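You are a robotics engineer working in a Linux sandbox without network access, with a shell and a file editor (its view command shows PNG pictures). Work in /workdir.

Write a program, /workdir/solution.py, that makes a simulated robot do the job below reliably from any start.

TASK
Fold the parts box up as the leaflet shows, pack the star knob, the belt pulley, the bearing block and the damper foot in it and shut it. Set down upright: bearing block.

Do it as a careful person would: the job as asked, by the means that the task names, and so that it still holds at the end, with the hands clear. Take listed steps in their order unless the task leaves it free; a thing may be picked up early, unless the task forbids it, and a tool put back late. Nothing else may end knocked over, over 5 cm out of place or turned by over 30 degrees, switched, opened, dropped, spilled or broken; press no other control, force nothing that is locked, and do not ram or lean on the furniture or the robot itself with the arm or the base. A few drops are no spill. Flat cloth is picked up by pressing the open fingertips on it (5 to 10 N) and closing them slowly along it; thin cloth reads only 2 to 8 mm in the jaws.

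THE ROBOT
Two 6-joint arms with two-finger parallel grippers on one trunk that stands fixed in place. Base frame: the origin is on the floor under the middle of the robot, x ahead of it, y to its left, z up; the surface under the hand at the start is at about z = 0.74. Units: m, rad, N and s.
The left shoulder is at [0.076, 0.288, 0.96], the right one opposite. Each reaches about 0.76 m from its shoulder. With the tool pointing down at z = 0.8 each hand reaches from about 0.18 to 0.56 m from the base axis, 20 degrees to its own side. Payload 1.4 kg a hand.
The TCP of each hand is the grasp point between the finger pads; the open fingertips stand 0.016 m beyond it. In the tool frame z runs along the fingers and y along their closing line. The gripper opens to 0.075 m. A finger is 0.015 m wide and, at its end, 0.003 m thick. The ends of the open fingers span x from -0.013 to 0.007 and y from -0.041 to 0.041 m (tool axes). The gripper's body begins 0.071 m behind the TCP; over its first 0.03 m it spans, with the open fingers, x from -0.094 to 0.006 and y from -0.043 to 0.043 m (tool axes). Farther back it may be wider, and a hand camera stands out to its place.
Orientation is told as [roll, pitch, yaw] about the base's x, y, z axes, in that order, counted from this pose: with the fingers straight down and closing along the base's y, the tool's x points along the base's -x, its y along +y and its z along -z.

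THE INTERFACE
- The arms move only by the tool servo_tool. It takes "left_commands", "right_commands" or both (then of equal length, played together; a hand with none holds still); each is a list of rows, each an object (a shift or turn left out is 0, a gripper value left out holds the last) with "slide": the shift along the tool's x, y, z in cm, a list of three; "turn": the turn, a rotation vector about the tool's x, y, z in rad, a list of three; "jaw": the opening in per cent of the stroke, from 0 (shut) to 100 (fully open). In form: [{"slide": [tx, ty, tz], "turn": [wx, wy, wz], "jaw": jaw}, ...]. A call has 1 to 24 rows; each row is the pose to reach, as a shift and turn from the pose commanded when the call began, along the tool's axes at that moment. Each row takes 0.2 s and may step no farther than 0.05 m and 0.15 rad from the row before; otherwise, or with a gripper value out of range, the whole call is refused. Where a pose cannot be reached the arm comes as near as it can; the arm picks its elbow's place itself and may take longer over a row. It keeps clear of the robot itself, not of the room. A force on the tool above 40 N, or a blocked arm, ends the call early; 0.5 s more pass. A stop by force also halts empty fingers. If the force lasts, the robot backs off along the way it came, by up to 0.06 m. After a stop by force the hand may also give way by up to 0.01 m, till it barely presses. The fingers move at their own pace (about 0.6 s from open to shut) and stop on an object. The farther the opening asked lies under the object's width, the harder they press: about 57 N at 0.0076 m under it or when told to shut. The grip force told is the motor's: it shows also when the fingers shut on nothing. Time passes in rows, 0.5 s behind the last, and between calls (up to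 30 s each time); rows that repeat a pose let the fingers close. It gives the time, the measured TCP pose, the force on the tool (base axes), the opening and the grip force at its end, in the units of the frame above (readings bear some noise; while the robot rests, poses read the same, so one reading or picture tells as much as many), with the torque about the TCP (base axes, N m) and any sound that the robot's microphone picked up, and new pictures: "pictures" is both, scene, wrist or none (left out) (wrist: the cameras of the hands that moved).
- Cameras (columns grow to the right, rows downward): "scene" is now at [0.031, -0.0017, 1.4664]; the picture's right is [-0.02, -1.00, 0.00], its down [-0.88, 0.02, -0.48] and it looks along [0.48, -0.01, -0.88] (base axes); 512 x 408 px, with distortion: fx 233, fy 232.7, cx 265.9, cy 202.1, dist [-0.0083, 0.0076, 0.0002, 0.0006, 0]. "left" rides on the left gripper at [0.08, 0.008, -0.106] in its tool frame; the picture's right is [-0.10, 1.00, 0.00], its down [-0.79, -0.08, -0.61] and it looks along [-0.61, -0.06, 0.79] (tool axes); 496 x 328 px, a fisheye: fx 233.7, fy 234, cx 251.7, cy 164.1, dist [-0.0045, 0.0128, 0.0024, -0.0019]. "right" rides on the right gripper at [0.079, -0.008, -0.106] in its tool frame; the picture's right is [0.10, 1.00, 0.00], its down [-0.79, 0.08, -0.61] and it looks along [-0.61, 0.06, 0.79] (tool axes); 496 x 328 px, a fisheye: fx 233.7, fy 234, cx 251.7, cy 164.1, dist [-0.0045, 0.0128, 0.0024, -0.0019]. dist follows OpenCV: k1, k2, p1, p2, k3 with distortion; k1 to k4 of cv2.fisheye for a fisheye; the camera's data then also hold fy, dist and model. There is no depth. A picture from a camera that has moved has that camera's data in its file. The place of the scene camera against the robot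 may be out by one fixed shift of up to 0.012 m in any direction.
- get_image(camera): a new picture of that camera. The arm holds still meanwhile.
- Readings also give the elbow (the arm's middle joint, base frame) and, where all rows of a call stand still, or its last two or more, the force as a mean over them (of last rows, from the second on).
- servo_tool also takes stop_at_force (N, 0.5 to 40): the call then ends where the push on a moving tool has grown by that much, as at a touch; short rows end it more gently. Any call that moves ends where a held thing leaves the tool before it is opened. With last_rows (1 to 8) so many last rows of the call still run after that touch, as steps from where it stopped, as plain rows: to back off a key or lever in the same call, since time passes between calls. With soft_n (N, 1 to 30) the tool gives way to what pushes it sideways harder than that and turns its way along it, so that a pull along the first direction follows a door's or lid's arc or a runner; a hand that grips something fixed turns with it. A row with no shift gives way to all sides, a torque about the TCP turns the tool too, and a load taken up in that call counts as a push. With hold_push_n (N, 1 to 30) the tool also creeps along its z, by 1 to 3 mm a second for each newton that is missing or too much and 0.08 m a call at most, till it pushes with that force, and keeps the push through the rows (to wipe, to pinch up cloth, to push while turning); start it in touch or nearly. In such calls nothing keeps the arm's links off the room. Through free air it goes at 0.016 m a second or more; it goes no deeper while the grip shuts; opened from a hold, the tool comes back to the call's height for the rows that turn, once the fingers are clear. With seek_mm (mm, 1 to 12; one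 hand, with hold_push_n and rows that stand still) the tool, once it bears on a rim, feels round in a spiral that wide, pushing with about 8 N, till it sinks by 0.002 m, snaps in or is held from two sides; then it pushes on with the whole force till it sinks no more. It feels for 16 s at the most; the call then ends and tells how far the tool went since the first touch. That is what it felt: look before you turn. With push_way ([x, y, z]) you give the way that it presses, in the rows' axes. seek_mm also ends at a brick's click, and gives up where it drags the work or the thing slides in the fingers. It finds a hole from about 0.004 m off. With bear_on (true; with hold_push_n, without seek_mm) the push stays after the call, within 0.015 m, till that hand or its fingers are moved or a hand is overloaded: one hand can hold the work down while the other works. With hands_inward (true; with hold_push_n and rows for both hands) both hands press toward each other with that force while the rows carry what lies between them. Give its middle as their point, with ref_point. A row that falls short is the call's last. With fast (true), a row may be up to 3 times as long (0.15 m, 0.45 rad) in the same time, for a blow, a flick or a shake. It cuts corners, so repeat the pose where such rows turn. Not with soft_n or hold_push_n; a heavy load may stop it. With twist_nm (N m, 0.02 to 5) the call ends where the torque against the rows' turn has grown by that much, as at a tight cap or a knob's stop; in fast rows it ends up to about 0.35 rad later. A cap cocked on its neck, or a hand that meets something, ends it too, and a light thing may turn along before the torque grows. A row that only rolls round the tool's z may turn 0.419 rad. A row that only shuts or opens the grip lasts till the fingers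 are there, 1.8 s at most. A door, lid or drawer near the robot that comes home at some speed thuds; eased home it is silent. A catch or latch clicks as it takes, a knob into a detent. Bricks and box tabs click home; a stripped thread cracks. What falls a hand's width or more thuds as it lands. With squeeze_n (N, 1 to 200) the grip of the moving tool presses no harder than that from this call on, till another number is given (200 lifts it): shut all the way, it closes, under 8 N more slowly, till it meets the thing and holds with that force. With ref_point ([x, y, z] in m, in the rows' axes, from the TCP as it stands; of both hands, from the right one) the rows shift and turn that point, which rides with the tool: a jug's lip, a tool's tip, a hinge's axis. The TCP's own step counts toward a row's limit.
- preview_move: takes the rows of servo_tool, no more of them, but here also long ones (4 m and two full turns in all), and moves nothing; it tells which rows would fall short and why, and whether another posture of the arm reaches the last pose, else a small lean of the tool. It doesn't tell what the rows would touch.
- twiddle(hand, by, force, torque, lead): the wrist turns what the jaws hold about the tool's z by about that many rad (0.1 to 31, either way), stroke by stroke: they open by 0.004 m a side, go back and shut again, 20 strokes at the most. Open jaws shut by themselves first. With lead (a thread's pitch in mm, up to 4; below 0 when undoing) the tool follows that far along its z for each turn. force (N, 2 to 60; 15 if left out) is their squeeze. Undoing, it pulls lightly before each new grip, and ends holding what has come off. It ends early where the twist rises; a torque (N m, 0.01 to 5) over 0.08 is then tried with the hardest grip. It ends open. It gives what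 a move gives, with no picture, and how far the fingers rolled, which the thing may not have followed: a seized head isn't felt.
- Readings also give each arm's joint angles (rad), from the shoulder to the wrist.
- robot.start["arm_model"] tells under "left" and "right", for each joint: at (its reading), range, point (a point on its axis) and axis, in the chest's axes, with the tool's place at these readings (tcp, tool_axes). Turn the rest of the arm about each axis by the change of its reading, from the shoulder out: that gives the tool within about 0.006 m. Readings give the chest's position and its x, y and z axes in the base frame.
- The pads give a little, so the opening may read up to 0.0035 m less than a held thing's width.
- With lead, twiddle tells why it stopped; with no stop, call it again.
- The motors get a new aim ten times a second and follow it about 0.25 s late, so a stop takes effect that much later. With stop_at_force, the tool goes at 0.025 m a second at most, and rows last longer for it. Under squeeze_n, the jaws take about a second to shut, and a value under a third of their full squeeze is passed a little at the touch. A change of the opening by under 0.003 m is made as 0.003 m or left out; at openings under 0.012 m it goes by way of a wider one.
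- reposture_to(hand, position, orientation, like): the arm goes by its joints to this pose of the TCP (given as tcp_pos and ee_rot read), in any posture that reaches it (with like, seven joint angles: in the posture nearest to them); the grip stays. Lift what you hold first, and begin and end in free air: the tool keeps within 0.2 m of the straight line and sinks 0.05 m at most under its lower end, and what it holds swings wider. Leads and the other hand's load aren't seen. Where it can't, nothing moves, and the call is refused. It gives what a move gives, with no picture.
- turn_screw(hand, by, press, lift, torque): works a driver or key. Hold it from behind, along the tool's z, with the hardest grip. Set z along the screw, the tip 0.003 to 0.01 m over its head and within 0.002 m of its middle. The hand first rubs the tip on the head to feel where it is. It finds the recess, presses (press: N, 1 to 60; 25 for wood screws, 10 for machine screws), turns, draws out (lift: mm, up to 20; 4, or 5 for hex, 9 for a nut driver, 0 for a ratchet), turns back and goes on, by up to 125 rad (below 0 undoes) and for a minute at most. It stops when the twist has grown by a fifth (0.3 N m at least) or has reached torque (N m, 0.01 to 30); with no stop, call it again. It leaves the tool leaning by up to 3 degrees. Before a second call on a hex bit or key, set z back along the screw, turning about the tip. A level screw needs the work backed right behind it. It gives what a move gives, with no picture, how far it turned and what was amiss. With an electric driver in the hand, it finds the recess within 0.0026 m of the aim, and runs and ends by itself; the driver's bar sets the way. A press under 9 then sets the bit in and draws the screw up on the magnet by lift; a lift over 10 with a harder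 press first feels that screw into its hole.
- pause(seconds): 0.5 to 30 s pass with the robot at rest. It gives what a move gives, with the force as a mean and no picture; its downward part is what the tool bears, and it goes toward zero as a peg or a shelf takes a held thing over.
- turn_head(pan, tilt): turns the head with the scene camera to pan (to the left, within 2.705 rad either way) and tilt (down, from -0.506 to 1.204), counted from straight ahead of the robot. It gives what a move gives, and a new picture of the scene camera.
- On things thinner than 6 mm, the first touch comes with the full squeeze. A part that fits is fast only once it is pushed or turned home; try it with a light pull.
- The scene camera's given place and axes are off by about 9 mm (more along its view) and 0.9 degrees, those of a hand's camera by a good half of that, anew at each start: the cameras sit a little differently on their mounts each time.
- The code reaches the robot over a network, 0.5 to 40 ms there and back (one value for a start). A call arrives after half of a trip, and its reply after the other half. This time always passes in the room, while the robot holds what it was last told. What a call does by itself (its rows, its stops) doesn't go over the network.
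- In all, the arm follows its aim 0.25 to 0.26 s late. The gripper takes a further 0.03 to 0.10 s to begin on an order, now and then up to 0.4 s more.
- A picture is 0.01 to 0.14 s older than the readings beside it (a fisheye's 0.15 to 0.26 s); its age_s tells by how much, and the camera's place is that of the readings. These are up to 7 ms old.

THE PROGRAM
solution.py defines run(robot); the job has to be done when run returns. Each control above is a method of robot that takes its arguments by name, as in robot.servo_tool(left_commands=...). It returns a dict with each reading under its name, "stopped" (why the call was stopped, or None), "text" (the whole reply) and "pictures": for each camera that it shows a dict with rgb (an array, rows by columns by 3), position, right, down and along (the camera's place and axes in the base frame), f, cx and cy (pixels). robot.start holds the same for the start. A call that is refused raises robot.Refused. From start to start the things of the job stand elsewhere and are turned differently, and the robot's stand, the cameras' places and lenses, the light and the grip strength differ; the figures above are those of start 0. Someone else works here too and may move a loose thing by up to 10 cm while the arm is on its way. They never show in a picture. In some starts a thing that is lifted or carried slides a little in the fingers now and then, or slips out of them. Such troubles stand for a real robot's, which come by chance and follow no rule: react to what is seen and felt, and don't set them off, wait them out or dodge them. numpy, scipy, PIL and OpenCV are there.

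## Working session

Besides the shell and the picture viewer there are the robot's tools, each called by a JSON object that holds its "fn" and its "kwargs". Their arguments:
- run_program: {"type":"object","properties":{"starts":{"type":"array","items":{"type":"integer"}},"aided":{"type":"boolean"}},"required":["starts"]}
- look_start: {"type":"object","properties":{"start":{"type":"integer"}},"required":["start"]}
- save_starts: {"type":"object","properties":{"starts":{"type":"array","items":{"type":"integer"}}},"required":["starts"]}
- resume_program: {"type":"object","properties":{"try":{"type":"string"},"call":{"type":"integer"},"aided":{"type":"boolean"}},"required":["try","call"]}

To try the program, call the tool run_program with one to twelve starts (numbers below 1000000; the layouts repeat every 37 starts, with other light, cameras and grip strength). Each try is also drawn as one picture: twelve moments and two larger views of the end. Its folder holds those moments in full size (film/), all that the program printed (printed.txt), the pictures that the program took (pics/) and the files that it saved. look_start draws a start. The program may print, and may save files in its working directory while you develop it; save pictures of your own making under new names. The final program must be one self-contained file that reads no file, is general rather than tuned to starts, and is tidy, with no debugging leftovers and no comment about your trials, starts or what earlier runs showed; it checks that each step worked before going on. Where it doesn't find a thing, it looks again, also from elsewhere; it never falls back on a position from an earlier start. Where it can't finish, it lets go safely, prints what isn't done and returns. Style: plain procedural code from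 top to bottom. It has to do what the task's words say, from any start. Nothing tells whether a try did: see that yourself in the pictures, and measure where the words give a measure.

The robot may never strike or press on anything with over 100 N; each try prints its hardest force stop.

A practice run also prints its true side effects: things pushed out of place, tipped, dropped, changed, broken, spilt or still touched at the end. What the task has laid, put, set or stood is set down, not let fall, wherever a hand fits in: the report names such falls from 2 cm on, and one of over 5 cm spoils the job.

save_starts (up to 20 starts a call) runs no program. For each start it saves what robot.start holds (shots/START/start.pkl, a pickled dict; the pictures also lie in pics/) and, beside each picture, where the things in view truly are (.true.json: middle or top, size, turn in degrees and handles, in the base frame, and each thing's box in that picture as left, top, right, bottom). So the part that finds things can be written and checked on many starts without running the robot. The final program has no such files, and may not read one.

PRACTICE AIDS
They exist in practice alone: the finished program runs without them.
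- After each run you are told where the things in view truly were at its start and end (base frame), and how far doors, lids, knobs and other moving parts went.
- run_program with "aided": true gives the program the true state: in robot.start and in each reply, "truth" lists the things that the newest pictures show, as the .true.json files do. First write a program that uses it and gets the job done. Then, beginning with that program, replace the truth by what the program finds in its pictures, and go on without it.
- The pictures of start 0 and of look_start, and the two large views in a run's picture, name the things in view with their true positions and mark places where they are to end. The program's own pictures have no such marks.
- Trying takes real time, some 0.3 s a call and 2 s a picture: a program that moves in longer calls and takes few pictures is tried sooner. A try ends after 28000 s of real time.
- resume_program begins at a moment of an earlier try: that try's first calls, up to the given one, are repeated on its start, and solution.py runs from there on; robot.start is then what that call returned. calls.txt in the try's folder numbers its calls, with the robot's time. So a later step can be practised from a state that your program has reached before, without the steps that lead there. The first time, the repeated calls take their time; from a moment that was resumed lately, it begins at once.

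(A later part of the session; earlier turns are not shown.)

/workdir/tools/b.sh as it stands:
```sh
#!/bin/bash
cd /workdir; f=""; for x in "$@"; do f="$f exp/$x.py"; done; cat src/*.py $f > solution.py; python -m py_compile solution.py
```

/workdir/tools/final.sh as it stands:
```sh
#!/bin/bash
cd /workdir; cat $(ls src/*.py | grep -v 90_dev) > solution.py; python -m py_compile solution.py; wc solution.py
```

{"fn": "run_program", "kwargs": {"starts": [108,110,111,112,113,114]}}

```text
start 108: the program ran to its end; ended at 886 s after 379 calls; force stops 0; side effects: none; picture: runs/123_start108/film.png
truly, at the start (base frame, m): parts box middle [0.36, 0.185, 0.741], turned -105.0 degrees; star knob middle [0.361, -0.165, 0.756], turned 83.0 degrees; parts box inside top [0.361, 0.185, 0.743], turned -105.0 degrees; belt pulley middle [0.37, -0.094, 0.755], turned 83.0 degrees; bearing block middle [0.264, -0.153, 0.758], turned 173.0 degrees; damper foot middle [0.273, -0.081, 0.756], turned 83.0 degrees; parts box right side middle [0.331, 0.081, 0.741], turned to 0.0 degrees (shut 90.0, open 0.0); parts box back wall middle [0.45, 0.161, 0.741], turned to -0.0 degrees (shut 90.0, open 0.0); parts box front wall middle [0.27, 0.21, 0.741], turned to -0.0 degrees (shut 90.0, open 0.0); order tray middle [0.316, -0.123, 0.747], turned 83.0 degrees; parts box wall top middle [0.246, 0.216, 0.741], turned to -0.0 degrees (shut 90.0, open 0.0); parts box left side middle [0.388, 0.29, 0.741], turned to 0.0 degrees (shut 90.0, open 0.0); parts box right back ear middle [0.421, 0.057, 0.741], turned to 0.0 degrees (shut 90.0, open 0.0); parts box right front ear middle [0.239, 0.106, 0.741], turned to -0.0 degrees (shut 90.0, open 0.0);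 parts box inner wall middle [0.222, 0.223, 0.741], turned to 0.0 degrees (shut 90.0, open 0.0); parts box left back ear middle [0.477, 0.265, 0.741], turned to 0.0 degrees (shut 90.0, open 0.0)
truly, at the end (base frame, m): parts box inside top [0.388, 0.077, 0.743], turned -87.0 degrees; folded blue t-shirt middle [0.355, 0.595, 0.771], turned -89.0 degrees; blue t-shirt middle [0.388, -0.349, 0.777], its own corners (two of the hem, then the upper outer ends) [[0.364, -0.378, 0.745], [0.375, -0.319, 0.745], [0.358, -0.26, 0.745], [0.434, -0.395, 0.745]], the middle of its top edge [0.402, -0.322, 0.804], 19% lying open; folded blue t-shirt middle [0.365, 0.599, 0.75], turned -91.0 degrees; shirt basket middle [0.38, -0.34, 0.77], turned -90.0 degrees; parts box left side middle [0.382, 0.163, 0.763], turned to 90.7 degrees (shut 90.0, open 0.0); parts box left lid wing middle [0.385, 0.16, 0.765], turned to 87.6 degrees (shut 90.0, open 0.0); order tray middle [0.316, -0.123, 0.747], turned 83.0 degrees; parts box wall top middle [0.317, 0.074, 0.785], turned to 89.2 degrees (shut 90.0, open 0.0)
truly, parts that move: parts box right side turns from 90 (shut) to 0 (open) degrees: 0 at the start, 0 to 146.8 on the way, 89.4 at the end; parts box back wall turns from 90 (shut) to 0 (open) degrees: -0 at the start, -0.9 to 90.6 on the way, 90.2 at the end; parts box front wall turns from 90 (shut) to 0 (open) degrees: -0 at the start, -0 to 90.7 on the way, 89.3 at the end; parts box wall top turns from 90 (shut) to 0 (open) degrees: -0 at the start, -0 to 91 on the way, 89.2 at the end; parts box left side turns from 90 (shut) to 0 (open) degrees: 0 at the start, 0 to 146.7 on the way, 90.7 at the end; parts box right back ear turns from 90 (shut) to 0 (open) degrees: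 0 at the start, -28.7 to 139.7 on the way, 89.6 at the end; parts box right front ear turns from 90 (shut) to 0 (open) degrees: -0 at the start, -28.7 to 147.5 on the way, 89.5 at the end; parts box inner wall turns from 90 (shut) to 0 (open) degrees: 0 at the start, 0 to 102.7 on the way, 89.9 at the end
The box is folded, packed and shut.

start 110: the program ran to its end; ended at 886 s after 381 calls; force stops 0; side effects: none; picture: runs/123_start110/film.png
truly, at the start (base frame, m): parts box middle [0.451, 0.141, 0.741], turned -108.0 degrees; star knob middle [0.336, -0.122, 0.756], turned -81.0 degrees; parts box inside top [0.452, 0.141, 0.743], turned -108.0 degrees; belt pulley middle [0.347, -0.193, 0.755], turned -81.0 degrees; bearing block middle [0.433, -0.106, 0.758], turned 9.0 degrees; damper foot middle [0.444, -0.177, 0.756], turned -81.0 degrees; order tray middle [0.391, -0.149, 0.747], turned -81.0 degrees; parts box right front ear middle [0.327, 0.067, 0.741], turned to -0.0 degrees (shut 90.0, open 0.0); parts box inner wall middle [0.315, 0.184, 0.741], turned to 0.0 degrees (shut 90.0, open 0.0); parts box wall top middle [0.338, 0.177, 0.741], turned to -0.0 degrees (shut 90.0, open 0.0); parts box front wall middle [0.362, 0.169, 0.741], turned to -0.0 degrees (shut 90.0, open 0.0); parts box right side middle [0.418, 0.038, 0.741], turned to 0.0 degrees (shut 90.0, open 0.0); blue t-shirt middle [0.488, -0.399, 0.777], its own corners (two of the hem, then the upper outer ends) [[0.464, -0.428, 0.745], [0.475, -0.369, 0.745], [0.458, -0.31, 0.745], [0.534, -0.445, 0.745]], the middle of its top edge [0.502, -0.372, 0.804], 19% lying open; shirt basket middle [0.48, -0.39, 0.77], turned -90.0 degrees; parts box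 left front ear middle [0.392, 0.273, 0.741], turned to -0.0 degrees (shut 90.0, open 0.0); parts box right back ear middle [0.506, 0.01, 0.741], turned to 0.0 degrees (shut 90.0, open 0.0)
truly, at the end (base frame, m): parts box inside top [0.394, 0.08, 0.743], turned -87.0 degrees; folded blue t-shirt middle [0.455, 0.545, 0.771], turned -89.0 degrees; blue t-shirt middle [0.488, -0.399, 0.777], its own corners (two of the hem, then the upper outer ends) [[0.464, -0.428, 0.745], [0.475, -0.369, 0.745], [0.458, -0.31, 0.745], [0.534, -0.445, 0.745]], the middle of its top edge [0.502, -0.372, 0.804], 19% lying open; shirt basket middle [0.48, -0.39, 0.77], turned -90.0 degrees; folded blue t-shirt middle [0.465, 0.549, 0.75], turned -91.0 degrees; parts box left side middle [0.389, 0.166, 0.763], turned to 90.2 degrees (shut 90.0, open 0.0); parts box left lid wing middle [0.392, 0.163, 0.765], turned to 87.5 degrees (shut 90.0, open 0.0); order tray middle [0.391, -0.149, 0.747], turned -81.0 degrees; parts box wall top middle [0.324, 0.077, 0.785], turned to 89.5 degrees (shut 90.0, open 0.0)
truly, parts that move: parts box right front ear turns from 90 (shut) to 0 (open) degrees: -0 at the start, -27.9 to 152.1 on the way, 89.5 at the end; parts box inner wall turns from 90 (shut) to 0 (open) degrees: 0 at the start, 0 to 103.1 on the way, 89.6 at the end; parts box wall top turns from 90 (shut) to 0 (open) degrees: -0 at the start, -0 to 97.2 on the way, 89.5 at the end; parts box front wall turns from 90 (shut) to 0 (open) degrees: -0 at the start, -0 to 90.8 on the way, 89.3 at the end; parts box right side turns from 90 (shut) to 0 (open) degrees: 0 at the start, 0 to 146.5 on the way, 89.4 at the end; parts box left front ear turns from 90 (shut) to 0 (open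) degrees: -0 at the start, -23.8 to 144.7 on the way, 89.5 at the end; parts box right back ear turns from 90 (shut) to 0 (open) degrees: 0 at the start, -27.9 to 141.1 on the way, 89.6 at the end; parts box left side turns from 90 (shut) to 0 (open) degrees: 0 at the start, 0 to 144.6 on the way, 90.2 at the end
The box is folded, packed and shut.

start 111: the program ran to its end; ended at 847 s after 371 calls; force stops 0; side effects: none; picture: runs/123_start111/film.png
truly, at the start (base frame, m): parts box middle [0.47, 0.082, 0.741], turned -119.0 degrees; star knob middle [0.35, -0.131, 0.756], turned -101.0 degrees; parts box inside top [0.471, 0.082, 0.743], turned -119.0 degrees; belt pulley middle [0.336, -0.201, 0.755], turned -101.0 degrees; bearing block middle [0.446, -0.15, 0.758], turned -11.0 degrees; damper foot middle [0.432, -0.22, 0.756], turned -101.0 degrees; parts box right front ear middle [0.334, 0.035, 0.741], turned to -0.0 degrees (shut 90.0, open 0.0); parts box inner wall middle [0.346, 0.153, 0.741], turned to 0.0 degrees (shut 90.0, open 0.0); parts box wall top middle [0.367, 0.14, 0.741], turned to -0.0 degrees (shut 90.0, open 0.0); parts box front wall middle [0.389, 0.128, 0.741], turned to -0.0 degrees (shut 90.0, open 0.0); parts box right side middle [0.417, -0.012, 0.741], turned to 0.0 degrees (shut 90.0, open 0.0); order tray middle [0.392, -0.176, 0.747], turned -101.0 degrees; parts box left front ear middle [0.44, 0.223, 0.741], turned to -0.0 degrees (shut 90.0, open 0.0); parts box right back ear middle [0.498, -0.057, 0.741], turned to 0.0 degrees (shut 90.0, open 0.0); parts box back wall middle [0.551, 0.037, 0.741], turned to -0.0 degrees (shut 90.0, open 0.0); parts box left side middle [0.523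, 0.177, 0.741], turned to 0.0 degrees (shut 90.0, open 0.0)
truly, at the end (base frame, m): parts box inside top [0.391, 0.075, 0.743], turned -89.0 degrees; folded blue t-shirt middle [0.455, 0.495, 0.771], turned -89.0 degrees; blue t-shirt middle [0.488, -0.449, 0.777], its own corners (two of the hem, then the upper outer ends) [[0.464, -0.478, 0.745], [0.475, -0.419, 0.745], [0.458, -0.36, 0.745], [0.534, -0.495, 0.745]], the middle of its top edge [0.502, -0.422, 0.804], 19% lying open; folded blue t-shirt middle [0.465, 0.499, 0.75], turned -91.0 degrees; shirt basket middle [0.48, -0.44, 0.77], turned -90.0 degrees; order tray middle [0.392, -0.176, 0.747], turned -101.0 degrees; parts box left side middle [0.387, 0.162, 0.763], turned to 90.1 degrees (shut 90.0, open 0.0); parts box left lid wing middle [0.39, 0.158, 0.765], turned to 87.5 degrees (shut 90.0, open 0.0); parts box wall top middle [0.32, 0.074, 0.785], turned to 89.4 degrees (shut 90.0, open 0.0)
truly, parts that move: parts box right front ear turns from 90 (shut) to 0 (open) degrees: -0 at the start, -33.1 to 147.3 on the way, 89.5 at the end; parts box inner wall turns from 90 (shut) to 0 (open) degrees: 0 at the start, 0 to 104.5 on the way, 89.6 at the end; parts box wall top turns from 90 (shut) to 0 (open) degrees: -0 at the start, -0 to 97.3 on the way, 89.4 at the end; parts box front wall turns from 90 (shut) to 0 (open) degrees: -0 at the start, -0 to 90.7 on the way, 89.3 at the end; parts box right side turns from 90 (shut) to 0 (open) degrees: 0 at the start, 0 to 147.8 on the way, 89.4 at the end; parts box left front ear turns from 90 (shut) to 0 (open) degrees: -0 at the start, -27.9 to 144.6 on the way, 89.5 at the end; parts box right back ear turns from 90 (shut) to 0 (open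) degrees: 0 at the start, -33.1 to 141.7 on the way, 89.6 at the end; parts box back wall turns from 90 (shut) to 0 (open) degrees: -0 at the start, -0.9 to 90.6 on the way, 90 at the end
The box is folded, packed and shut.

start 112: the program ran to its end; ended at 968 s after 415 calls; force stops 2, the hardest at 69 N; side effects: none; picture: runs/123_start112/film.png
truly, at the start (base frame, m): parts box middle [0.495, 0.146, 0.741], turned 1.0 degrees; star knob middle [0.307, -0.128, 0.756], turned -88.0 degrees; parts box inside top [0.495, 0.147, 0.743], turned 1.0 degrees; belt pulley middle [0.31, -0.2, 0.755], turned -88.0 degrees; bearing block middle [0.405, -0.124, 0.758], turned 2.0 degrees; damper foot middle [0.408, -0.196, 0.756], turned -88.0 degrees; order tray middle [0.359, -0.162, 0.747], turned -88.0 degrees; parts box left front ear middle [0.389, 0.049, 0.741], turned to -0.0 degrees (shut 90.0, open 0.0); blue t-shirt middle [0.438, -0.399, 0.777], its own corners (two of the hem, then the upper outer ends) [[0.414, -0.428, 0.745], [0.425, -0.369, 0.745], [0.408, -0.31, 0.745], [0.484, -0.445, 0.745]], the middle of its top edge [0.452, -0.372, 0.804], 19% lying open; parts box left side middle [0.387, 0.144, 0.741], turned to 0.0 degrees (shut 90.0, open 0.0); shirt basket middle [0.43, -0.39, 0.77], turned -90.0 degrees; parts box inner wall middle [0.498, 0.003, 0.741], turned to 0.0 degrees (shut 90.0, open 0.0); parts box left back ear middle [0.386, 0.237, 0.741], turned to 0.0 degrees (shut 90.0, open 0.0); parts box front wall middle [0.497, 0.052, 0.741], turned to -0.0 degrees (shut 90.0, open 0.0); parts box wall top middle [0.497, 0.028, 0.741], turned to -0.0 degrees (shut 90.0, open 0.0); parts box back wall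 middle [0.494, 0.239, 0.741], turned to -0.0 degrees (shut 90.0, open 0.0)
truly, at the end (base frame, m): parts box middle [0.389, 0.074, 0.741], turned -87.0 degrees; star knob middle [0.368, 0.031, 0.755], turned -39.0 degrees; parts box inside top [0.391, 0.074, 0.743], turned -87.0 degrees; folded blue t-shirt middle [0.405, 0.545, 0.771], turned -89.0 degrees; blue t-shirt middle [0.438, -0.399, 0.777], its own corners (two of the hem, then the upper outer ends) [[0.414, -0.428, 0.745], [0.425, -0.369, 0.745], [0.408, -0.31, 0.745], [0.484, -0.445, 0.745]], the middle of its top edge [0.452, -0.372, 0.804], 19% lying open; folded blue t-shirt middle [0.415, 0.549, 0.75], turned -91.0 degrees; shirt basket middle [0.43, -0.39, 0.77], turned -90.0 degrees; order tray middle [0.359, -0.162, 0.747], turned -88.0 degrees; parts box left side middle [0.384, 0.16, 0.763], turned to 90.2 degrees (shut 90.0, open 0.0); parts box left lid wing middle [0.388, 0.156, 0.771], turned to 87.6 degrees (shut 90.0, open 0.0)
truly, parts that move: parts box left front ear turns from 90 (shut) to 0 (open) degrees: -0 at the start, -34.2 to 147 on the way, 89.6 at the end; parts box left side turns from 90 (shut) to 0 (open) degrees: 0 at the start, 0 to 148 on the way, 90.2 at the end; parts box inner wall turns from 90 (shut) to 0 (open) degrees: 0 at the start, 0 to 108.6 on the way, 89.9 at the end; parts box left back ear turns from 90 (shut) to 0 (open) degrees: 0 at the start, -34.2 to 149.9 on the way, 89.3 at the end; parts box front wall turns from 90 (shut) to 0 (open) degrees: -0 at the start, -0 to 90.7 on the way, 89.3 at the end; parts box wall top turns from 90 (shut) to 0 (open) degrees: -0 at the start, -0 to 97.5 on the way, 90.8 at the end; parts box back wall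 turns from 90 (shut) to 0 (open) degrees: -0 at the start, -0.8 to 90.7 on the way, 89.2 at the end; parts box left lid wing turns from 90 (shut) to 0 (open) degrees: 0 at the start, 0 to 111.1 on the way, 87.6 at the end
shut lid: stopped in row 4 (left hand): the force on the tool passed its limit at 59 N (the readings are from after the stop); the commanded pose is now the measured one
shut lid: stopped in row 4 (left hand): the force on the tool passed its limit at 69 N (the readings are from after the stop); the commanded pose is now the measured one
Stopped, as shut lid did not come about. Not done: shutting.

start 113: the program ran to its end; ended at 924 s after 400 calls; force stops 0; side effects: none; picture: runs/123_start113/film.png
truly, at the start (base frame, m): parts box middle [0.272, 0.135, 0.741], turned -120.0 degrees; star knob middle [0.222, -0.07, 0.756], turned -103.0 degrees; parts box inside top [0.274, 0.134, 0.743], turned -120.0 degrees; belt pulley middle [0.206, -0.14, 0.755], turned -103.0 degrees; bearing block middle [0.318, -0.092, 0.758], turned -13.0 degrees; damper foot middle [0.302, -0.162, 0.756], turned -103.0 degrees; order tray middle [0.263, -0.116, 0.747], turned -103.0 degrees; parts box right lid wing middle [0.381, -0.043, 0.741], turned to 0.0 degrees (shut 90.0, open 0.0); blue t-shirt middle [0.338, -0.399, 0.777], its own corners (two of the hem, then the upper outer ends) [[0.314, -0.428, 0.745], [0.325, -0.369, 0.745], [0.308, -0.31, 0.745], [0.384, -0.445, 0.745]], the middle of its top edge [0.352, -0.372, 0.804], 19% lying open; parts box right side middle [0.217, 0.042, 0.741], turned to 0.0 degrees (shut 90.0, open 0.0); shirt basket middle [0.33, -0.39, 0.77], turned -90.0 degrees; parts box right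 back ear middle [0.297, -0.005, 0.741], turned to 0.0 degrees (shut 90.0, open 0.0); parts box back wall middle [0.353, 0.088, 0.741], turned to -0.0 degrees (shut 90.0, open 0.0); parts box right front ear middle [0.135, 0.09, 0.741], turned to -0.0 degrees (shut 90.0, open 0.0); parts box front wall middle [0.192, 0.182, 0.741], turned to -0.0 degrees (shut 90.0, open 0.0); parts box wall top middle [0.17, 0.195, 0.741], turned to -0.0 degrees (shut 90.0, open 0.0)
truly, at the end (base frame, m): parts box inside top [0.379, 0.089, 0.743], turned -85.0 degrees; blue t-shirt middle [0.338, -0.399, 0.777], its own corners (two of the hem, then the upper outer ends) [[0.314, -0.428, 0.745], [0.325, -0.369, 0.745], [0.308, -0.31, 0.745], [0.384, -0.445, 0.745]], the middle of its top edge [0.352, -0.372, 0.804], 19% lying open; folded blue t-shirt middle [0.305, 0.545, 0.771], turned -89.0 degrees; shirt basket middle [0.33, -0.39, 0.77], turned -90.0 degrees; folded blue t-shirt middle [0.315, 0.549, 0.75], turned -91.0 degrees; box leaflet middle [0.571, 0.467, 0.873], turned -92.0 degrees; parts box left side middle [0.37, 0.175, 0.763], turned to 90.2 degrees (shut 90.0, open 0.0); parts box left lid wing middle [0.373, 0.171, 0.765], turned to 87.5 degrees (shut 90.0, open 0.0); order tray middle [0.263, -0.112, 0.747], turned -103.0 degrees; parts box wall top middle [0.309, 0.083, 0.785], turned to 88.9 degrees (shut 90.0, open 0.0)
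truly, parts that move: parts box right lid wing turns from 90 (shut) to 0 (open) degrees: 0 at the start, -0.8 to 112.1 on the way, 87.5 at the end; parts box right side turns from 90 (shut) to 0 (open) degrees: 0 at the start, 0 to 145.5 on the way, 90.1 at the end; parts box right back ear turns from 90 (shut) to 0 (open) degrees: 0 at the start, -26.4 to 149.2 on the way, 89.7 at the end; parts box back wall turns from 90 (shut) to 0 (open) degrees: -0 at the start, -0.8 to 90.6 on the way, 90.3 at the end; parts box right front ear turns from 90 (shut) to 0 (open) degrees: -0 at the start, -26.4 to 150.7 on the way, 89.5 at the end; parts box front wall turns from 90 (shut) to 0 (open) degrees: -0 at the start, -0 to 90.7 on the way, 89.3 at the end; parts box wall top turns from 90 (shut) to 0 (open) degrees: -0 at the start, -0 to 97.9 on the way, 88.9 at the end; parts box left front ear turns from 90 (shut) to 0 (open) degrees: -0 at the start, -27.9 to 144.1 on the way, 89.6 at the end
The box is folded, packed and shut.

start 114: the program ran to its end; ended at 882 s after 383 calls; force stops 0; side effects: none; picture: runs/123_start114/film.png
truly, at the start (base frame, m): parts box middle [0.294, 0.037, 0.741], turned -89.0 degrees; star knob middle [0.437, -0.212, 0.756], turned 103.0 degrees; parts box inside top [0.296, 0.037, 0.743], turned -89.0 degrees; belt pulley middle [0.421, -0.142, 0.755], turned 103.0 degrees; bearing block middle [0.342, -0.235, 0.758], turned -167.0 degrees; damper foot middle [0.325, -0.164, 0.756], turned 103.0 degrees; parts box front wall middle [0.201, 0.035, 0.741], turned to -0.0 degrees (shut 90.0, open 0.0); parts box wall top middle [0.176, 0.035, 0.741], turned to -0.0 degrees (shut 90.0, open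 0.0); parts box right side middle [0.296, -0.072, 0.741], turned to 0.0 degrees (shut 90.0, open 0.0); parts box left side middle [0.292, 0.145, 0.741], turned to 0.0 degrees (shut 90.0, open 0.0); parts box inner wall middle [0.151, 0.034, 0.741], turned to -0.0 degrees (shut 90.0, open 0.0); parts box back wall middle [0.387, 0.038, 0.741], turned to -0.0 degrees (shut 90.0, open 0.0); parts box right front ear middle [0.201, -0.073, 0.741], turned to -0.0 degrees (shut 90.0, open 0.0); parts box left front ear middle [0.197, 0.143, 0.741], turned to -0.0 degrees (shut 90.0, open 0.0); order tray middle [0.38, -0.188, 0.747], turned 103.0 degrees; parts box right back ear middle [0.388, -0.07, 0.741], turned to 0.0 degrees (shut 90.0, open 0.0)
truly, at the end (base frame, m): parts box inside top [0.377, 0.08, 0.743], turned -85.0 degrees; folded blue t-shirt middle [0.355, 0.495, 0.771], turned -89.0 degrees; blue t-shirt middle [0.388, -0.449, 0.777], its own corners (two of the hem, then the upper outer ends) [[0.364, -0.478, 0.745], [0.375, -0.419, 0.745], [0.358, -0.36, 0.745], [0.434, -0.495, 0.745]], the middle of its top edge [0.402, -0.422, 0.804], 19% lying open; shirt basket middle [0.38, -0.44, 0.77], turned -90.0 degrees; folded blue t-shirt middle [0.365, 0.499, 0.75], turned -91.0 degrees; order tray middle [0.38, -0.188, 0.747], turned 103.0 degrees; parts box left side middle [0.368, 0.166, 0.763], turned to 90.4 degrees (shut 90.0, open 0.0); parts box left lid wing middle [0.371, 0.162, 0.766], turned to 87.6 degrees (shut 90.0, open 0.0); parts box wall top middle [0.307, 0.074, 0.785], turned to 89.9 degrees (shut 90.0, open 0.0)
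truly, parts that move: parts box front wall turns from 90 (shut) to 0 (open) degrees: -0 at the start, -0 to 90.8 on the way, 89.3 at the end; parts box wall top turns from 90 (shut) to 0 (open) degrees: -0 at the start, -0 to 97.4 on the way, 89.9 at the end; parts box right side turns from 90 (shut) to 0 (open) degrees: 0 at the start, 0 to 146.6 on the way, 89.4 at the end; parts box left side turns from 90 (shut) to 0 (open) degrees: 0 at the start, 0 to 144.2 on the way, 90.4 at the end; parts box inner wall turns from 90 (shut) to 0 (open) degrees: -0 at the start, -0 to 103.4 on the way, 89.2 at the end; parts box back wall turns from 90 (shut) to 0 (open) degrees: -0 at the start, -0.9 to 90.6 on the way, 90.3 at the end; parts box right front ear turns from 90 (shut) to 0 (open) degrees: -0 at the start, -27.9 to 148.7 on the way, 89.5 at the end; parts box left front ear turns from 90 (shut) to 0 (open) degrees: -0 at the start, -22.9 to 145.9 on the way, 89.6 at the end
The box is folded, packed and shut.
```

View /workdir/runs/123_start112/film.png

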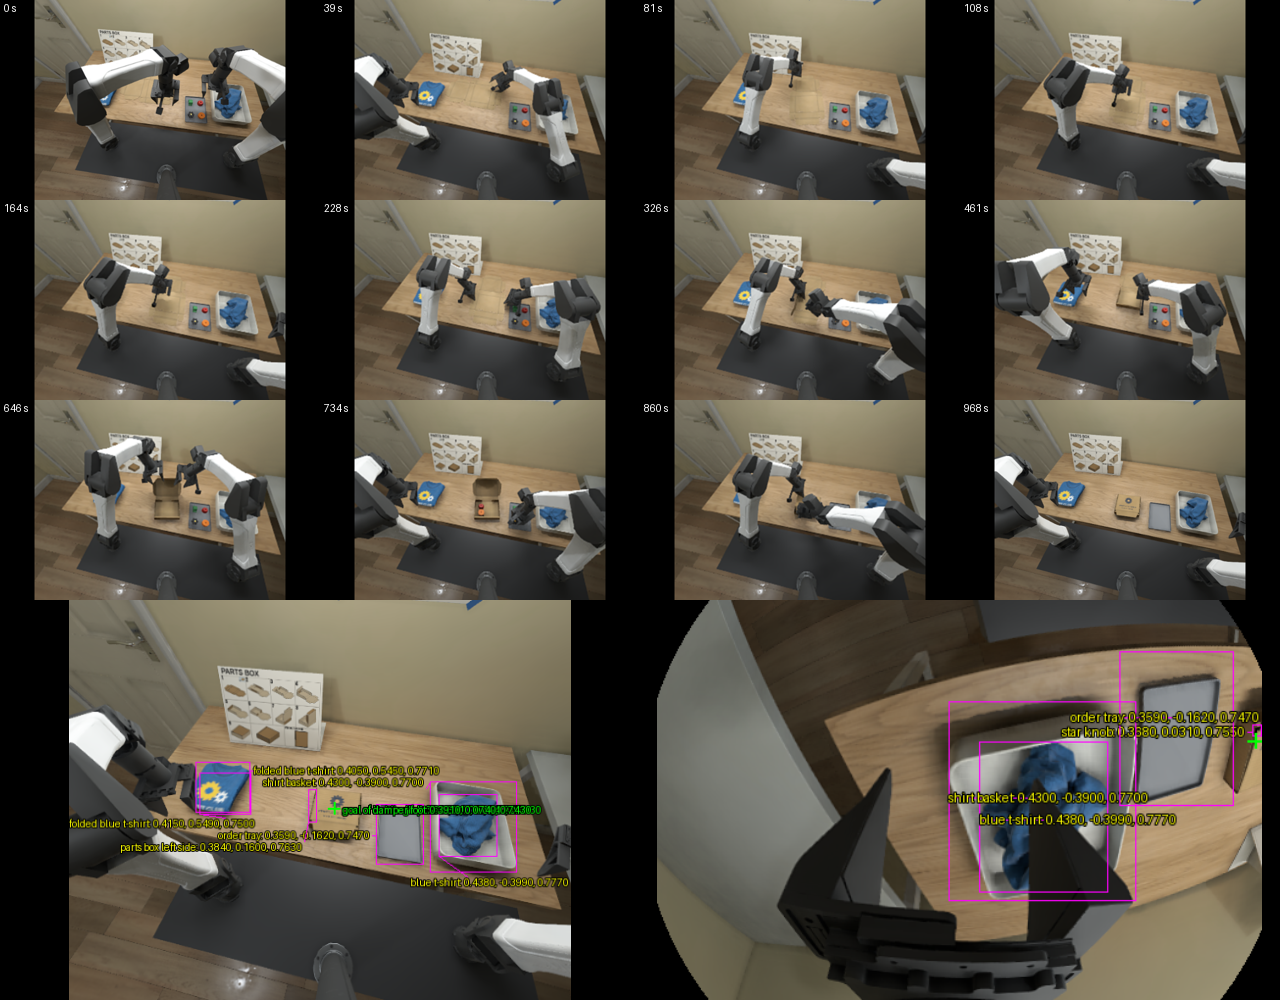

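```bash
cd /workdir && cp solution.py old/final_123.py; ls runs/123_start112 runs/123_start112/film; tail -75 runs/123_start112/calls.txt | cut -c1-200; cat src/80_shut.py
```

```text
runs/123_start112:
calls.txt
film
film.png
pics
printed.txt
solution.py

runs/123_start112/film:
00_0s.png
01_39s.png
02_81s.png
03_108s.png
04_164s.png
05_228s.png
06_326s.png
07_461s.png
08_646s.png
09_734s.png
10_860s.png
11_968s.png
341 799.7 s servo_tool
342 800.4 s servo_tool
343 801.7 s servo_tool
344 804.1 s servo_tool
345 805.4 s servo_tool
346 807.0 s servo_tool
347 807.9 s servo_tool
348 811.3 s servo_tool
349 812.2 s servo_tool
350 814.4 s servo_tool
351 815.3 s servo_tool
352 822.1 s servo_tool
353 822.8 s servo_tool
354 824.2 s servo_tool
355 826.1 s servo_tool
356 827.5 s servo_tool
357 828.2 s servo_tool
358 832.1 s servo_tool
359 832.9 s servo_tool
360 834.2 s servo_tool
361 836.6 s servo_tool
362 839.4 s servo_tool
363 842.5 s servo_tool
364 843.2 s servo_tool
365 845.7 s servo_tool
366 846.7 s servo_tool
367 849.3 s servo_tool
368 851.3 s servo_tool
369 854.5 s servo_tool
370 856.9 s servo_tool
371 860.1 s servo_tool
372 860.8 s servo_tool
373 864.0 s servo_tool
374 865.6 s servo_tool
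375 867.1 s servo_tool
376 871.7 s servo_tool
377 875.6 s servo_tool
378 877.2 s servo_tool
379 883.7 s pause
380 885.6 s servo_tool
381 888.2 s servo_tool
382 889.1 s servo_tool
383 891.3 s servo_tool
384 892.3 s servo_tool
385 908.3 s servo_tool
386 909.0 s servo_tool
387 910.7 s servo_tool
388 912.1 s servo_tool
389 913.8 s servo_tool
390 914.6 s reposture_to
391 915.3 s reposture_to
392 920.3 s servo_tool
393 921.0 s reposture_to
394 921.8 s reposture_to
395 922.7 s servo_tool
396 924.9 s servo_tool
397 925.8 s servo_tool
398 937.2 s servo_tool
399 937.9 s servo_tool
400 939.8 s servo_tool
401 941.1 s servo_tool
402 942.9 s servo_tool
403 943.6 s reposture_to
404 944.3 s reposture_to
405 948.9 s servo_tool
406 949.7 s reposture_to
407 950.4 s reposture_to
408 951.4 s servo_tool
409 953.5 s servo_tool
410 954.5 s servo_tool
411 960.9 s servo_tool
412 962.7 s servo_tool
413 963.4 s reposture_to
414 964.2 s reposture_to
415 968.3 s servo_tool


# ---------------------------------------------------------------- shutting

def lid_folds(angle, wings=60):
    """The folds with the lid turned by angle from lying flat behind the box (180: shut)."""
    back = min(angle, 90)
    return {**S['folds'], 'back': back, 'lid': angle - back, 'left wing': wings, 'right wing': wings}


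def astride(angle, wings, down=3, inward=0, ahead=6, up=0):
    """The right hand with one fingertip on the flap's root and the other on the right wing."""
    folds = lid_folds(angle, wings)
    on_top = spot('lid', folds, 50, 247.1) + [0, -ahead, up]
    return two_tips(spot('right wing', folds, 103.7, 212.8), on_top, vec(-inward, 0, 0), vec(0, 0, -down), 5)


def straddle(angle, wings, down=0, inward=0, off=0):
    """The left hand with one fingertip on the lid and the other on the left wing."""
    folds = lid_folds(angle, wings)
    on_lid, on_wing = spot('lid', folds, -56, 204.8, -off), spot('left wing', folds, -103.7, 208.8)
    return two_tips(on_lid + [0, 5, 0], on_wing + [0, 5, 0], vec(0, 0, -down), vec(inward, 0, 0), 8)


def on_lid(angle, along, down=0, ahead=0, off=0):
    """The left hand's shut fingertips bearing on the lid."""
    R = rx(8) @ ry(-26) @ rz(90)
    return pose(spot('lid', lid_folds(angle), -36, 114.8 + along, -off), R, corner(R), 0, (0, -ahead, -down))


def stand_lid():
    """The left hand holds the front wall; the right one pushes the lid over the vertical and pins it by the flap's root."""
    low, high = turn(np.radians([21, 44, 0])) @ rz(65), rx(5) @ ry(45) @ rz(90)
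    R = ry(-30)

    def front(opening=0, down=0):
        return pose((-42, -68.2, 29), R, corner(R), opening, (0, 0, -down))

    def behind(angle, x, along, opening, push, off=0):
        return against('lid', lid_folds(angle), (x, 114.8 + along), blend(low, high, (angle - 45) / 50), opening, 1, push, off)

    def on_flap(angle, along, down, up=0):
        return pose(spot('flap', lid_folds(angle), 54, 247.1 + along) + UP * up, high, (0, 30, 16), 60, (0, 0, -down))

    first = against('lid', {'back': fold('back') - 3, 'lid': fold('lid')}, (66, 170), low, 0, 1, 0, 6)
    travel(100, left=backed(front(26), 45), right=shifted(first, (50, 0, 0)))
    settle('left')
    go('left', front(26), step=12)
    jaws(left=0)
    if not 5 < gap('left') < 16:
        raise Trouble('the front wall is not between the fingers')
    move(left=[front(0, 5)], right=[first], step=15)
    settle('right')
    keys = ((55, 66, 60, 0, 2), (70, 64, 72, 0, 2), (85, 60, 92, 20, 2), (100, 56, 108, 50, 2), (112, 54, 120, 60, 1.5))
    S['folds'].update(back=90, lid=26)
    go('right', *[behind(*key) for key in keys], step=12)
    settle('right')
    go('right', on_flap(113, 0, 0, 8.5), on_flap(113, 7, 0, 3), on_flap(116, 6, 3.5), step=12)
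    jaws(left=26)
    go('left', backed(front(26), 30), pose((-100, -75, 75), R @ rz(15), jaw=0), pose((-160, -75, 80), R @ rz(55)), step=20)


def wings_in():
    """Press both wings in beyond a right angle and lower the lid until they are between the side walls."""
    def play(*keys):
        move(right=[astride(angle, wings, right, inward, 4, up) for angle, wings, inward, right, up, _, _ in keys],
             left=[straddle(angle, wings - 8, left, inward * 0.9, off) for angle, wings, inward, _, _, left, off in keys], step=6)

    rest = min(fold('left wing'), fold('right wing'), 64)
    ready = straddle(122, rest - 15, off=8)
    move(right=[astride(118, rest - 15), astride(122, rest - 8)], left=[shifted(ready, (-50, 10, 25)), ready], step=20)
    settle('left')
    play((122, rest, 0, 3, 0, 0, 6), (122, 83, 2, 3, 0, 0, 4), (123, 105, 4.5, 3, 0, 0, 2), (125, 105, 4.5, 3, 0, 1, 0), (127, 105, 4.5, 1.5, 9, 2.5, 0))
    S['folds'].update({'lid': 35, 'left wing': 99, 'right wing': 97})
    if glance(SIDE, 0.03, [0]) is None:
        raise Trouble('the lid is not between the hands')
    S['folds'].update({'lid': 64, 'left wing': 90, 'right wing': 90})
    play((135, 105, 4.5, 1.5, 9, 2.5, 0), (143, 105, 4.5, 1, 9, 2.5, 0), (151, 102, 4, 1, 9, 2.5, 0))
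    play((153, 82, 0, 0, 9, 3, 0), (154, 72, 0, 0, 9, 3, 0), (155, 70, 0, 1, 1, 1, 0))
    go('left', shifted(straddle(155, 60), (0, 0, 28)), on_lid(156, 34, off=22), on_lid(156, 34, off=2), on_lid(156, 34, 3), step=12)
    right = (*aim('right'), None, NO_LOAD)
    go('right', shifted(right, (20, 0, 25)), shifted(right, (40, -50, 30), 0), step=15)
    S['folds']['lid'] = 67


def flap_in():
    """The left hand bears on the lid near its hinge while the right one pushes the flap behind the front wall."""
    def tuck(angle, flap, push=0, along=27, off=0):
        return against('flap', {**lid_folds(angle), 'flap': flap}, (-15, 247.1 + along), rx(20) @ ry(40) @ rz(180), 0, 0, push, off)

    ready = tuck(157, min(fold('flap'), 62) - 8, off=6)
    go('right', shifted(ready, (0, -12, 20)), ready, step=20)
    settle('right')
    move(right=[tuck(157, 64), tuck(157, 76, 2), tuck(158, 90, 3.5), tuck(159, 114, 5, 28), STAY],
         left=[on_lid(156, 34, 3), on_lid(156, 34, 3, 1), on_lid(156, 34, 4, 2), on_lid(156, 34, 5.5, 3)], step=4)
    move(right=[tuck(163, 112, 5, 25), tuck(169, 104, 5, 16)], left=[on_lid(163, 34, 13, 3), on_lid(170, 34, 17, 3)], step=3)
    S['folds'].update(lid=80, flap=90)
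    go('right', tuck(169, 97, 0, 15, 10), shifted(tuck(169, 97, 0, 15, 25), (10, 0, 10)), step=8)
    travel(right=look_pose('right', 'front'))


def press_lid():
    go('left', on_lid(168, 34, off=6), on_lid(165, 100, off=8), on_lid(168, 100, 2), on_lid(173, 100, 5), STAY, step=8)
    blocked = (where('left')[0] - aim('left')[0])[2] > 5
    if not blocked:
        go('left', on_lid(177, 100, 6), on_lid(180, 100, 7), STAY, step=4)
        call('pause', seconds=6)
    go('left', on_lid(170, 100), on_lid(170, 100, off=45), step=10)
    S['folds']['lid'] = 75 if blocked else 90


def shut_lid(attempt):
    straighten(work_place('shut'))
    S['sights'] = ['creases', 'front']
    stand_lid()
    wings_in()
    flap_in()
    press_lid()
```

```bash
cd /workdir && ls runs/123_start112/pics | tail -22; cat runs/123_start112/printed.txt; cat tools/mont.py; cat src/50_hands.py src/55_look.py
```

```text
432_right.json
432_right.png
434_left.json
434_left.png
434_right.json
434_right.png
446_left.json
446_left.png
446_right.json
446_right.png
448_left.json
448_left.png
448_right.json
448_right.png
459_left.json
459_left.png
459_right.json
459_right.png
461_left.json
461_left.png
461_right.json
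461_right.png
shut lid: stopped in row 4 (left hand): the force on the tool passed its limit at 59 N (the readings are from after the stop); the commanded pose is now the measured one
shut lid: stopped in row 4 (left hand): the force on the tool passed its limit at 69 N (the readings are from after the stop); the commanded pose is now the measured one
Stopped, as shut lid did not come about. Not done: shutting.
import sys, cv2, numpy as np
def mont(files, out, cols=3, scale=1.0, labels=None, crop=None):
    ims=[]
    for i,f in enumerate(files):
        im=cv2.imread(f) if isinstance(f,str) else f
        if crop: im=im[crop[1]:crop[3],crop[0]:crop[2]]
        im=cv2.resize(im,None,fx=scale,fy=scale,interpolation=cv2.INTER_CUBIC if scale>1 else cv2.INTER_AREA)
        lab=labels[i] if labels else (f[-28:] if isinstance(f,str) else '')
        cv2.putText(im,str(lab),(3,12),cv2.FONT_HERSHEY_SIMPLEX,0.4,(0,255,255),1)
        ims.append(im)
    h=max(i.shape[0] for i in ims); w=max(i.shape[1] for i in ims)
    rows=(len(ims)+cols-1)//cols
    M=np.zeros((rows*h,cols*w,3),np.uint8)
    for k,im in enumerate(ims):
        M[(k//cols)*h:(k//cols)*h+im.shape[0],(k%cols)*w:(k%cols)*w+im.shape[1]]=im
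    cv2.imwrite(out,M)
if __name__=='__main__':
    mont(sys.argv[4:],sys.argv[1],int(sys.argv[2]),float(sys.argv[3]))


# ---------------------------------------------------------------- hands at the box
# A pose is (position, rotation, opening, load). Turns R are told in the box frame, counted from straight down:
# rz(90) has the camera toward the front, rx(+) tilts the hand toward the front and ry(+) toward the right.

HAND = {1: 'right', -1: 'left'}
MIRROR = np.diag([-1.0, 1.0, 1.0])
FINGER = np.array([(6 - u * (13 + h), v * (2.6 + 0.27 * h), 16 - h)
                   for h in np.arange(0, 72, 1.5) for u in np.linspace(0, 1, 8) for v in (0, 1)])
BODY = np.array([(x, y, z) for x in (-97, 10) for y in (-62, 62) for z in (-50, -95)] + [(102, 0, -100), (102, 0, -132), (0, 45, 10), (0, -45, 10)])


def here():
    return box_frame(S['places'][-1])


def sided(s, R):
    """A turn for the right hand (s = 1), or its mirror image for the left one (s = -1)."""
    return R if s > 0 else MIRROR @ R @ MIRROR @ rz(180)


def lean(toward, by, yaw):
    return rz(toward) @ ry(by) @ rz(yaw - toward)


def blend(R0, R1, share):
    return R0 @ turn(turn_of(R0.T @ R1) * np.clip(share, 0, 1))


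def corner(R, y=0):
    """The lower corner of a fingertip."""
    return min(((6, y, 16), (-7, y, 16)), key=lambda at: (R @ DOWN @ at)[2])


def pose(point, R, at=(0, 0, 16), jaw=None, push=(0, 0, 0)):
    """The pose that has the tool's point `at` on a point of the box frame and pushes there."""
    c, B = here()
    R, F = B @ R @ DOWN, B @ vec(*push)
    return c + B @ vec(*point) - R @ vec(*at), R, jaw, np.r_[F, np.cross(R @ vec(*at), F)]


def shifted(p, by, jaw=None):
    """A pose moved along the box's axes, without its load."""
    return p[0] + here()[1] @ vec(*by), p[1], p[2] if jaw is None else jaw, NO_LOAD


def backed(p, by, jaw=None):
    """A pose drawn back along the fingers, without its load."""
    return p[0] - p[1][:, 2] * by, p[1], p[2] if jaw is None else jaw, NO_LOAD


def pitched(p, angle, up=0):
    """A pose carried along when the box is tipped forward about its front crease."""
    c, B = here()
    pivot, W = c + B @ vec(0, -72, 0), B @ rx(angle) @ B.T
    return pivot + W @ (p[0] - pivot) + UP * up, W @ p[1], p[2], p[3]


def spot(name, folds, x, y, z=0):
    R, t = frames(folds)[name]
    return t + R @ vec(x, y, z)


def finger_points(opening, fingers=(-1, 1)):
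    return np.vstack([(FINGER + [0, opening / 2, 0]) * [1, s, 1] for s in fingers])


def against(name, folds, at, R, opening=0, finger=0, push=0, off=0):
    """The pose at which a finger (0: both) just bears on a panel's outer face, with its tip over the point `at` of the blank."""
    Rp, t = frames(folds)[name]
    tip = vec(0, finger * opening / 2, 16)
    points = (finger_points(opening, [finger] if finger else [-1, 1]) - tip) @ (R @ DOWN).T @ Rp + vec(*at, 0)
    outline = np.array(PANELS[name][3], float)[[0, 1, 10, 11] if name == 'inner' else slice(None)]
    way, d = unit(np.roll(outline, -1, 0) - outline), points[:, None, :2] - outline
    depth = points[(way[:, 0] * d[..., 1] - way[:, 1] * d[..., 0] > 0).all(1), 2].max()
    return pose(t + Rp @ vec(*at, -depth - off), R, tip, opening, Rp[:, 2] * push)


def pinch(name, folds, at, heading, flip, opening=0):
    """The pose that has a panel between the pads, the fingers pointing along it in the direction heading of the blank."""
    Rp, t = frames(folds)[name]
    z, y = vec(cos(heading), sin(heading), 0), UP * flip
    return pose(t + Rp @ vec(*at, 1.5), Rp @ np.stack([np.cross(y, z), y, z], 1) @ DOWN, (0, 0, 0), opening)


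def two_tips(a, b, push_a, push_b, pitch):
    """The pose with one fingertip on a and the other on b, each pushing, and the camera toward the front."""
    c, B = here()
    y, opening = unit(b - a), norm(b - a)
    z = unit(np.cross(y, vec(0, cos(pitch), sin(pitch))))
    R = B @ np.stack([np.cross(y, z), y, z], 1)
    load = sum(np.r_[B @ F, np.cross(R @ vec(0, s * opening / 2, 16), B @ F)] for F, s in ((push_a, -1), (push_b, 1)))
    return c + B @ (a + b) / 2 - R[:, 2] * 16, R, opening, load


def on_map(layer, points):
    return sample(layer, (points[..., 1::-1] - [MAP_Y[0, 0], MAP_X[0, 0]]) / CELL, edge=cv2.BORDER_REPLICATE)


def room(hand, poses):
    """How far the arm stays from its limits (rad) and the hand from the robot's plate, its shoulder and the leaflet's stand (dm)."""
    joints, margins = zip(*[motor_joints(hand, *p[:2]) for p in poses])
    body = np.array([p + BODY @ R.T for p, R in (pose_for(hand, q) for q in joints)])
    plate = norm(body - np.clip(body, [-300, -500, 785], [163, 500, 862])).min() - 8
    shoulder = norm((body - SHOULDER[hand])[..., :2]).min() - 85
    stand = on_map(S['stand'], body - (body[..., 2:] - TABLE) * [0.55, 0, 0]).min() if 'stand' in S else 99
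    return min(*margins, plate / 100, shoulder / 100, stand / 100)


def easiest(hand, choices, poses_for):
    """The first choice that leaves the arm ample room at all its poses, or else the one that leaves the most."""
    return max(choices, key=lambda choice: min(room(hand, poses_for(choice)), 0.25))


def jaws(squeeze=40, **openings):
    """Open or shut the fingers where the hands stand."""
    move(**{hand: [(None, None, opening, None)] + [STAY] * 3 for hand, opening in openings.items()}, squeeze_n=squeeze)


def way_between(hand, start, goal, over):
    """Poses through free air: straight, or if need be by way of a height over the table, turning as the joints would."""
    (p0, R0), (p1, R1, opening) = start[:2], goal[:3]
    a, b = [easiest(hand, [vec(*p[:2], max(p[2], TABLE + over)) + unit(SHOULDER[hand] - p) * [k, k, 0] * (p[2] < TABLE + over) for k in (0, 10, 20)],
                    lambda c: [(c, R)]) for p, R in ((p0, R0), (p1, R1))]
    qa, qb = motor_joints(hand, a, R0)[0], motor_joints(hand, b, R1)[0]
    across = []
    for t in (0.2, 0.4, 0.6, 0.8):
        (swung, R), straight = true_pose(hand, qa + (qb - qa) * t, S['cal'][hand]), a + (b - a) * t
        swung[2] = max(swung[2], straight[2])
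        across.append(easiest(hand, [(straight + (swung - straight) * k, R, None, NO_LOAD) for k in (0, 0.5, 1)], lambda p: [p]))
    return [(a, R0, None, NO_LOAD), (a, R0, opening, NO_LOAD), *across, (b, R1, opening, NO_LOAD), (p1, R1, opening, NO_LOAD)]


def travel(over=0, **goals):
    move(**{hand: way_between(hand, aim(hand), goal, over) for hand, goal in goals.items()}, step=40)


def parked(hand):
    return vec(215, 470 * SIDE[hand], 960), rz(20 * SIDE[hand]) @ DOWN, None, NO_LOAD


def park(*hands):
    """Draw the hands back beside the robot; by the joints, where the direct way is barred."""
    try:
        travel(130, **{hand: parked(hand) for hand in hands})
    except Halted:
        let_go()
        for hand in hands:
            S['aim'][hand] = motor_joints(hand, *parked(hand)[:2])[0]
            anchor(hand)


def aside(hand):
    """Out of the other hand's way, and not far."""
    return vec(330, S['places'][-1][1] * 0.6 + SIDE[hand] * 320, 930), DOWN, None, NO_LOAD


# ---------------------------------------------------------------- looking

def watching(point, R, distance, opening=75):
    """The pose from which a hand's camera sees a point of the box frame, clear of the fingers."""
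    return pose(point, R, vec(80, 0, -106) + vec(-0.38, 0, 0.925) * distance, opening)


SIGHTS = {'creases': ((25, -10, 5), 44, 270), 'sides': ((15, -5, 20), 22, 285), 'front': ((15, -58, 20), 22, 285),
          'body': ((15, 15, 20), 22, 305), 'lid': ((15, 130, 80), 22, 255)}


def look_pose(hand, sight):
    (x, y, z), out, distance = SIGHTS[sight]
    s, leans = -SIDE[hand], ((0, 0), (-6, 0), (8, 4), (12, 10), (16, 16), (24, 10), (30, 18), (8, -8), (16, -16))
    return easiest(hand, [watching((x * s, y, z), rx(t) @ ry((out + more) * s) @ rz(90), distance) for t, more in leans], lambda p: [p])


def views_from(sight):
    """Pictures of both hands' cameras; a hand that cannot take its place stands aside."""
    poses = {hand: look_pose(hand, sight) for hand in SIDE}
    try:
        travel(**{hand: p if room(hand, [p]) > 0 else aside(hand) for hand, p in poses.items()})
    except Halted:
        let_go()
    if S.pop('adrift', False):
        for hand in SIDE:
            anchor(hand)
    return [mask_fingers(view) for view in snap(*SIDE)]


def look(*doubtful):
    """Measure the box's place and folds; look again, also from elsewhere, where it is not recognised or has moved far."""
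    for more in ([], ['body'], ['creases', 'sides']):
        sights = dict.fromkeys(more + (['lid'] if 20 < fold('back') < 70 else []) + S['sights'])
        fit = recognise([view for sight in sights for view in views_from(sight)], doubtful)
        if fit['share'] > 0.27:
            moved = norm(fit['place'][:2] - S['places'][-1][:2])
            S['places'].append(fit['place'])
            S['folds'], S['measured'] = dict(fit['folds']), dict(fit['folds'])
            if moved < 25 or more:
                return
    raise Trouble('the box was not recognised')


def glance(hands, enough, *searches):
    """Look for the box from where the hands are. Gives its place, or None."""
    views = [mask_fingers(view) for view in snap(*hands)]
    for shifts in searches:
        fit = match_box(views, (), S['folds'], shifts)
        if fit['share'] > enough:
            return fit['place']
```

```bash
cd /workdir && ls runs/123_start112/pics/*.png | tail -22 | xargs -n1 basename | tr '\n' ' '; P=runs/123_start112/pics; python tools/mont.py v/a.png 4 0.8 $(ls $P/*.png | tail -20 | head -12)
```

```text
385_left.png 385_right.png 387_left.png 387_right.png 397_left.png 397_right.png 400_left.png 400_right.png 415_left.png 415_right.png 432_left.png 432_right.png 434_left.png 434_right.png 446_left.png 446_right.png 448_left.png 448_right.png 459_left.png 459_right.png 461_left.png 461_right.png 
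```

View /workdir/v/a.png

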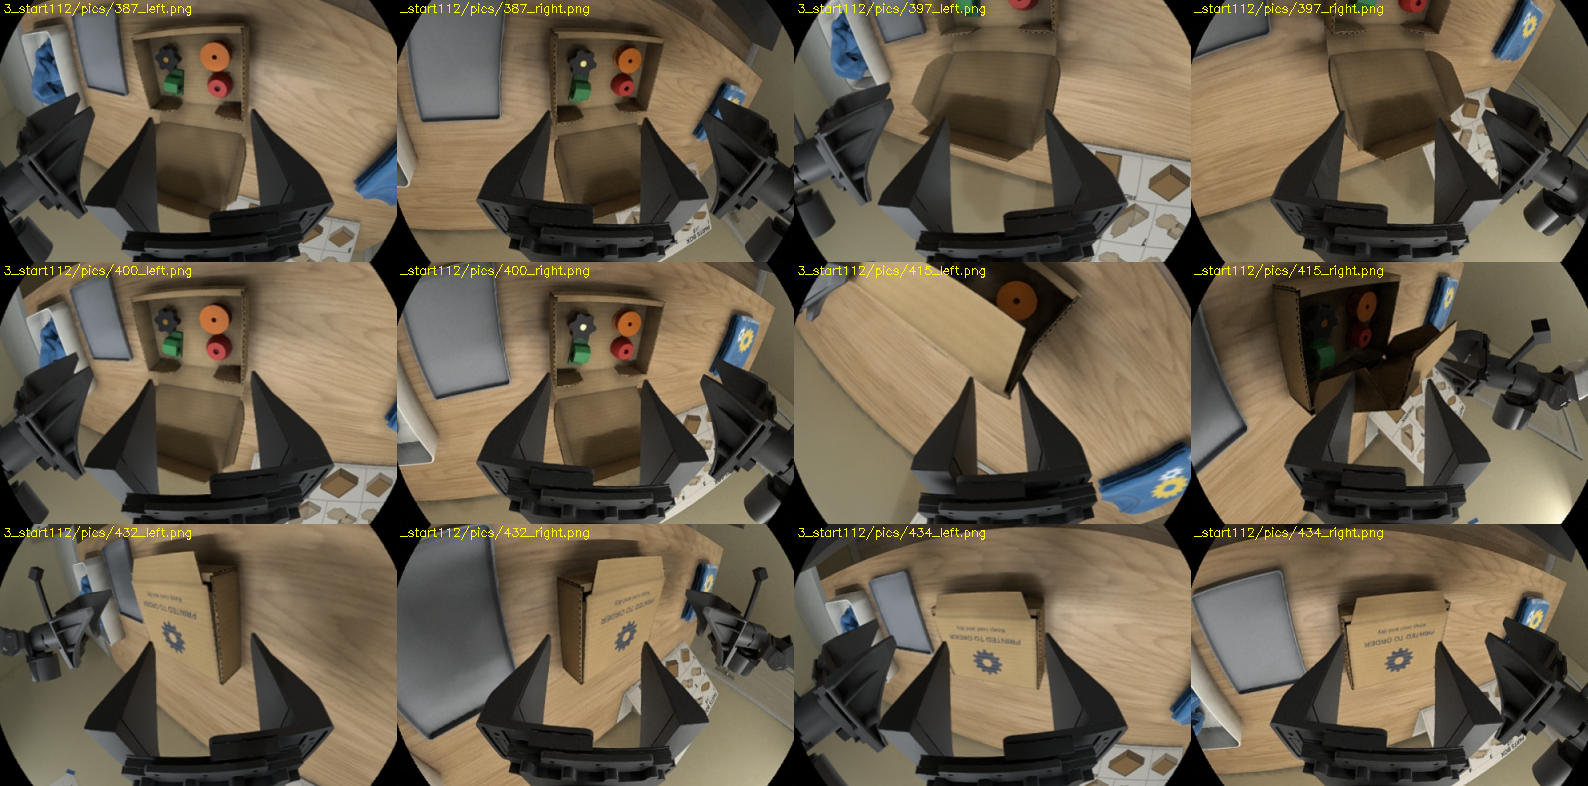

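```bash
cd /workdir && tools/b.sh r0 r1
```

```text
(no output)
```

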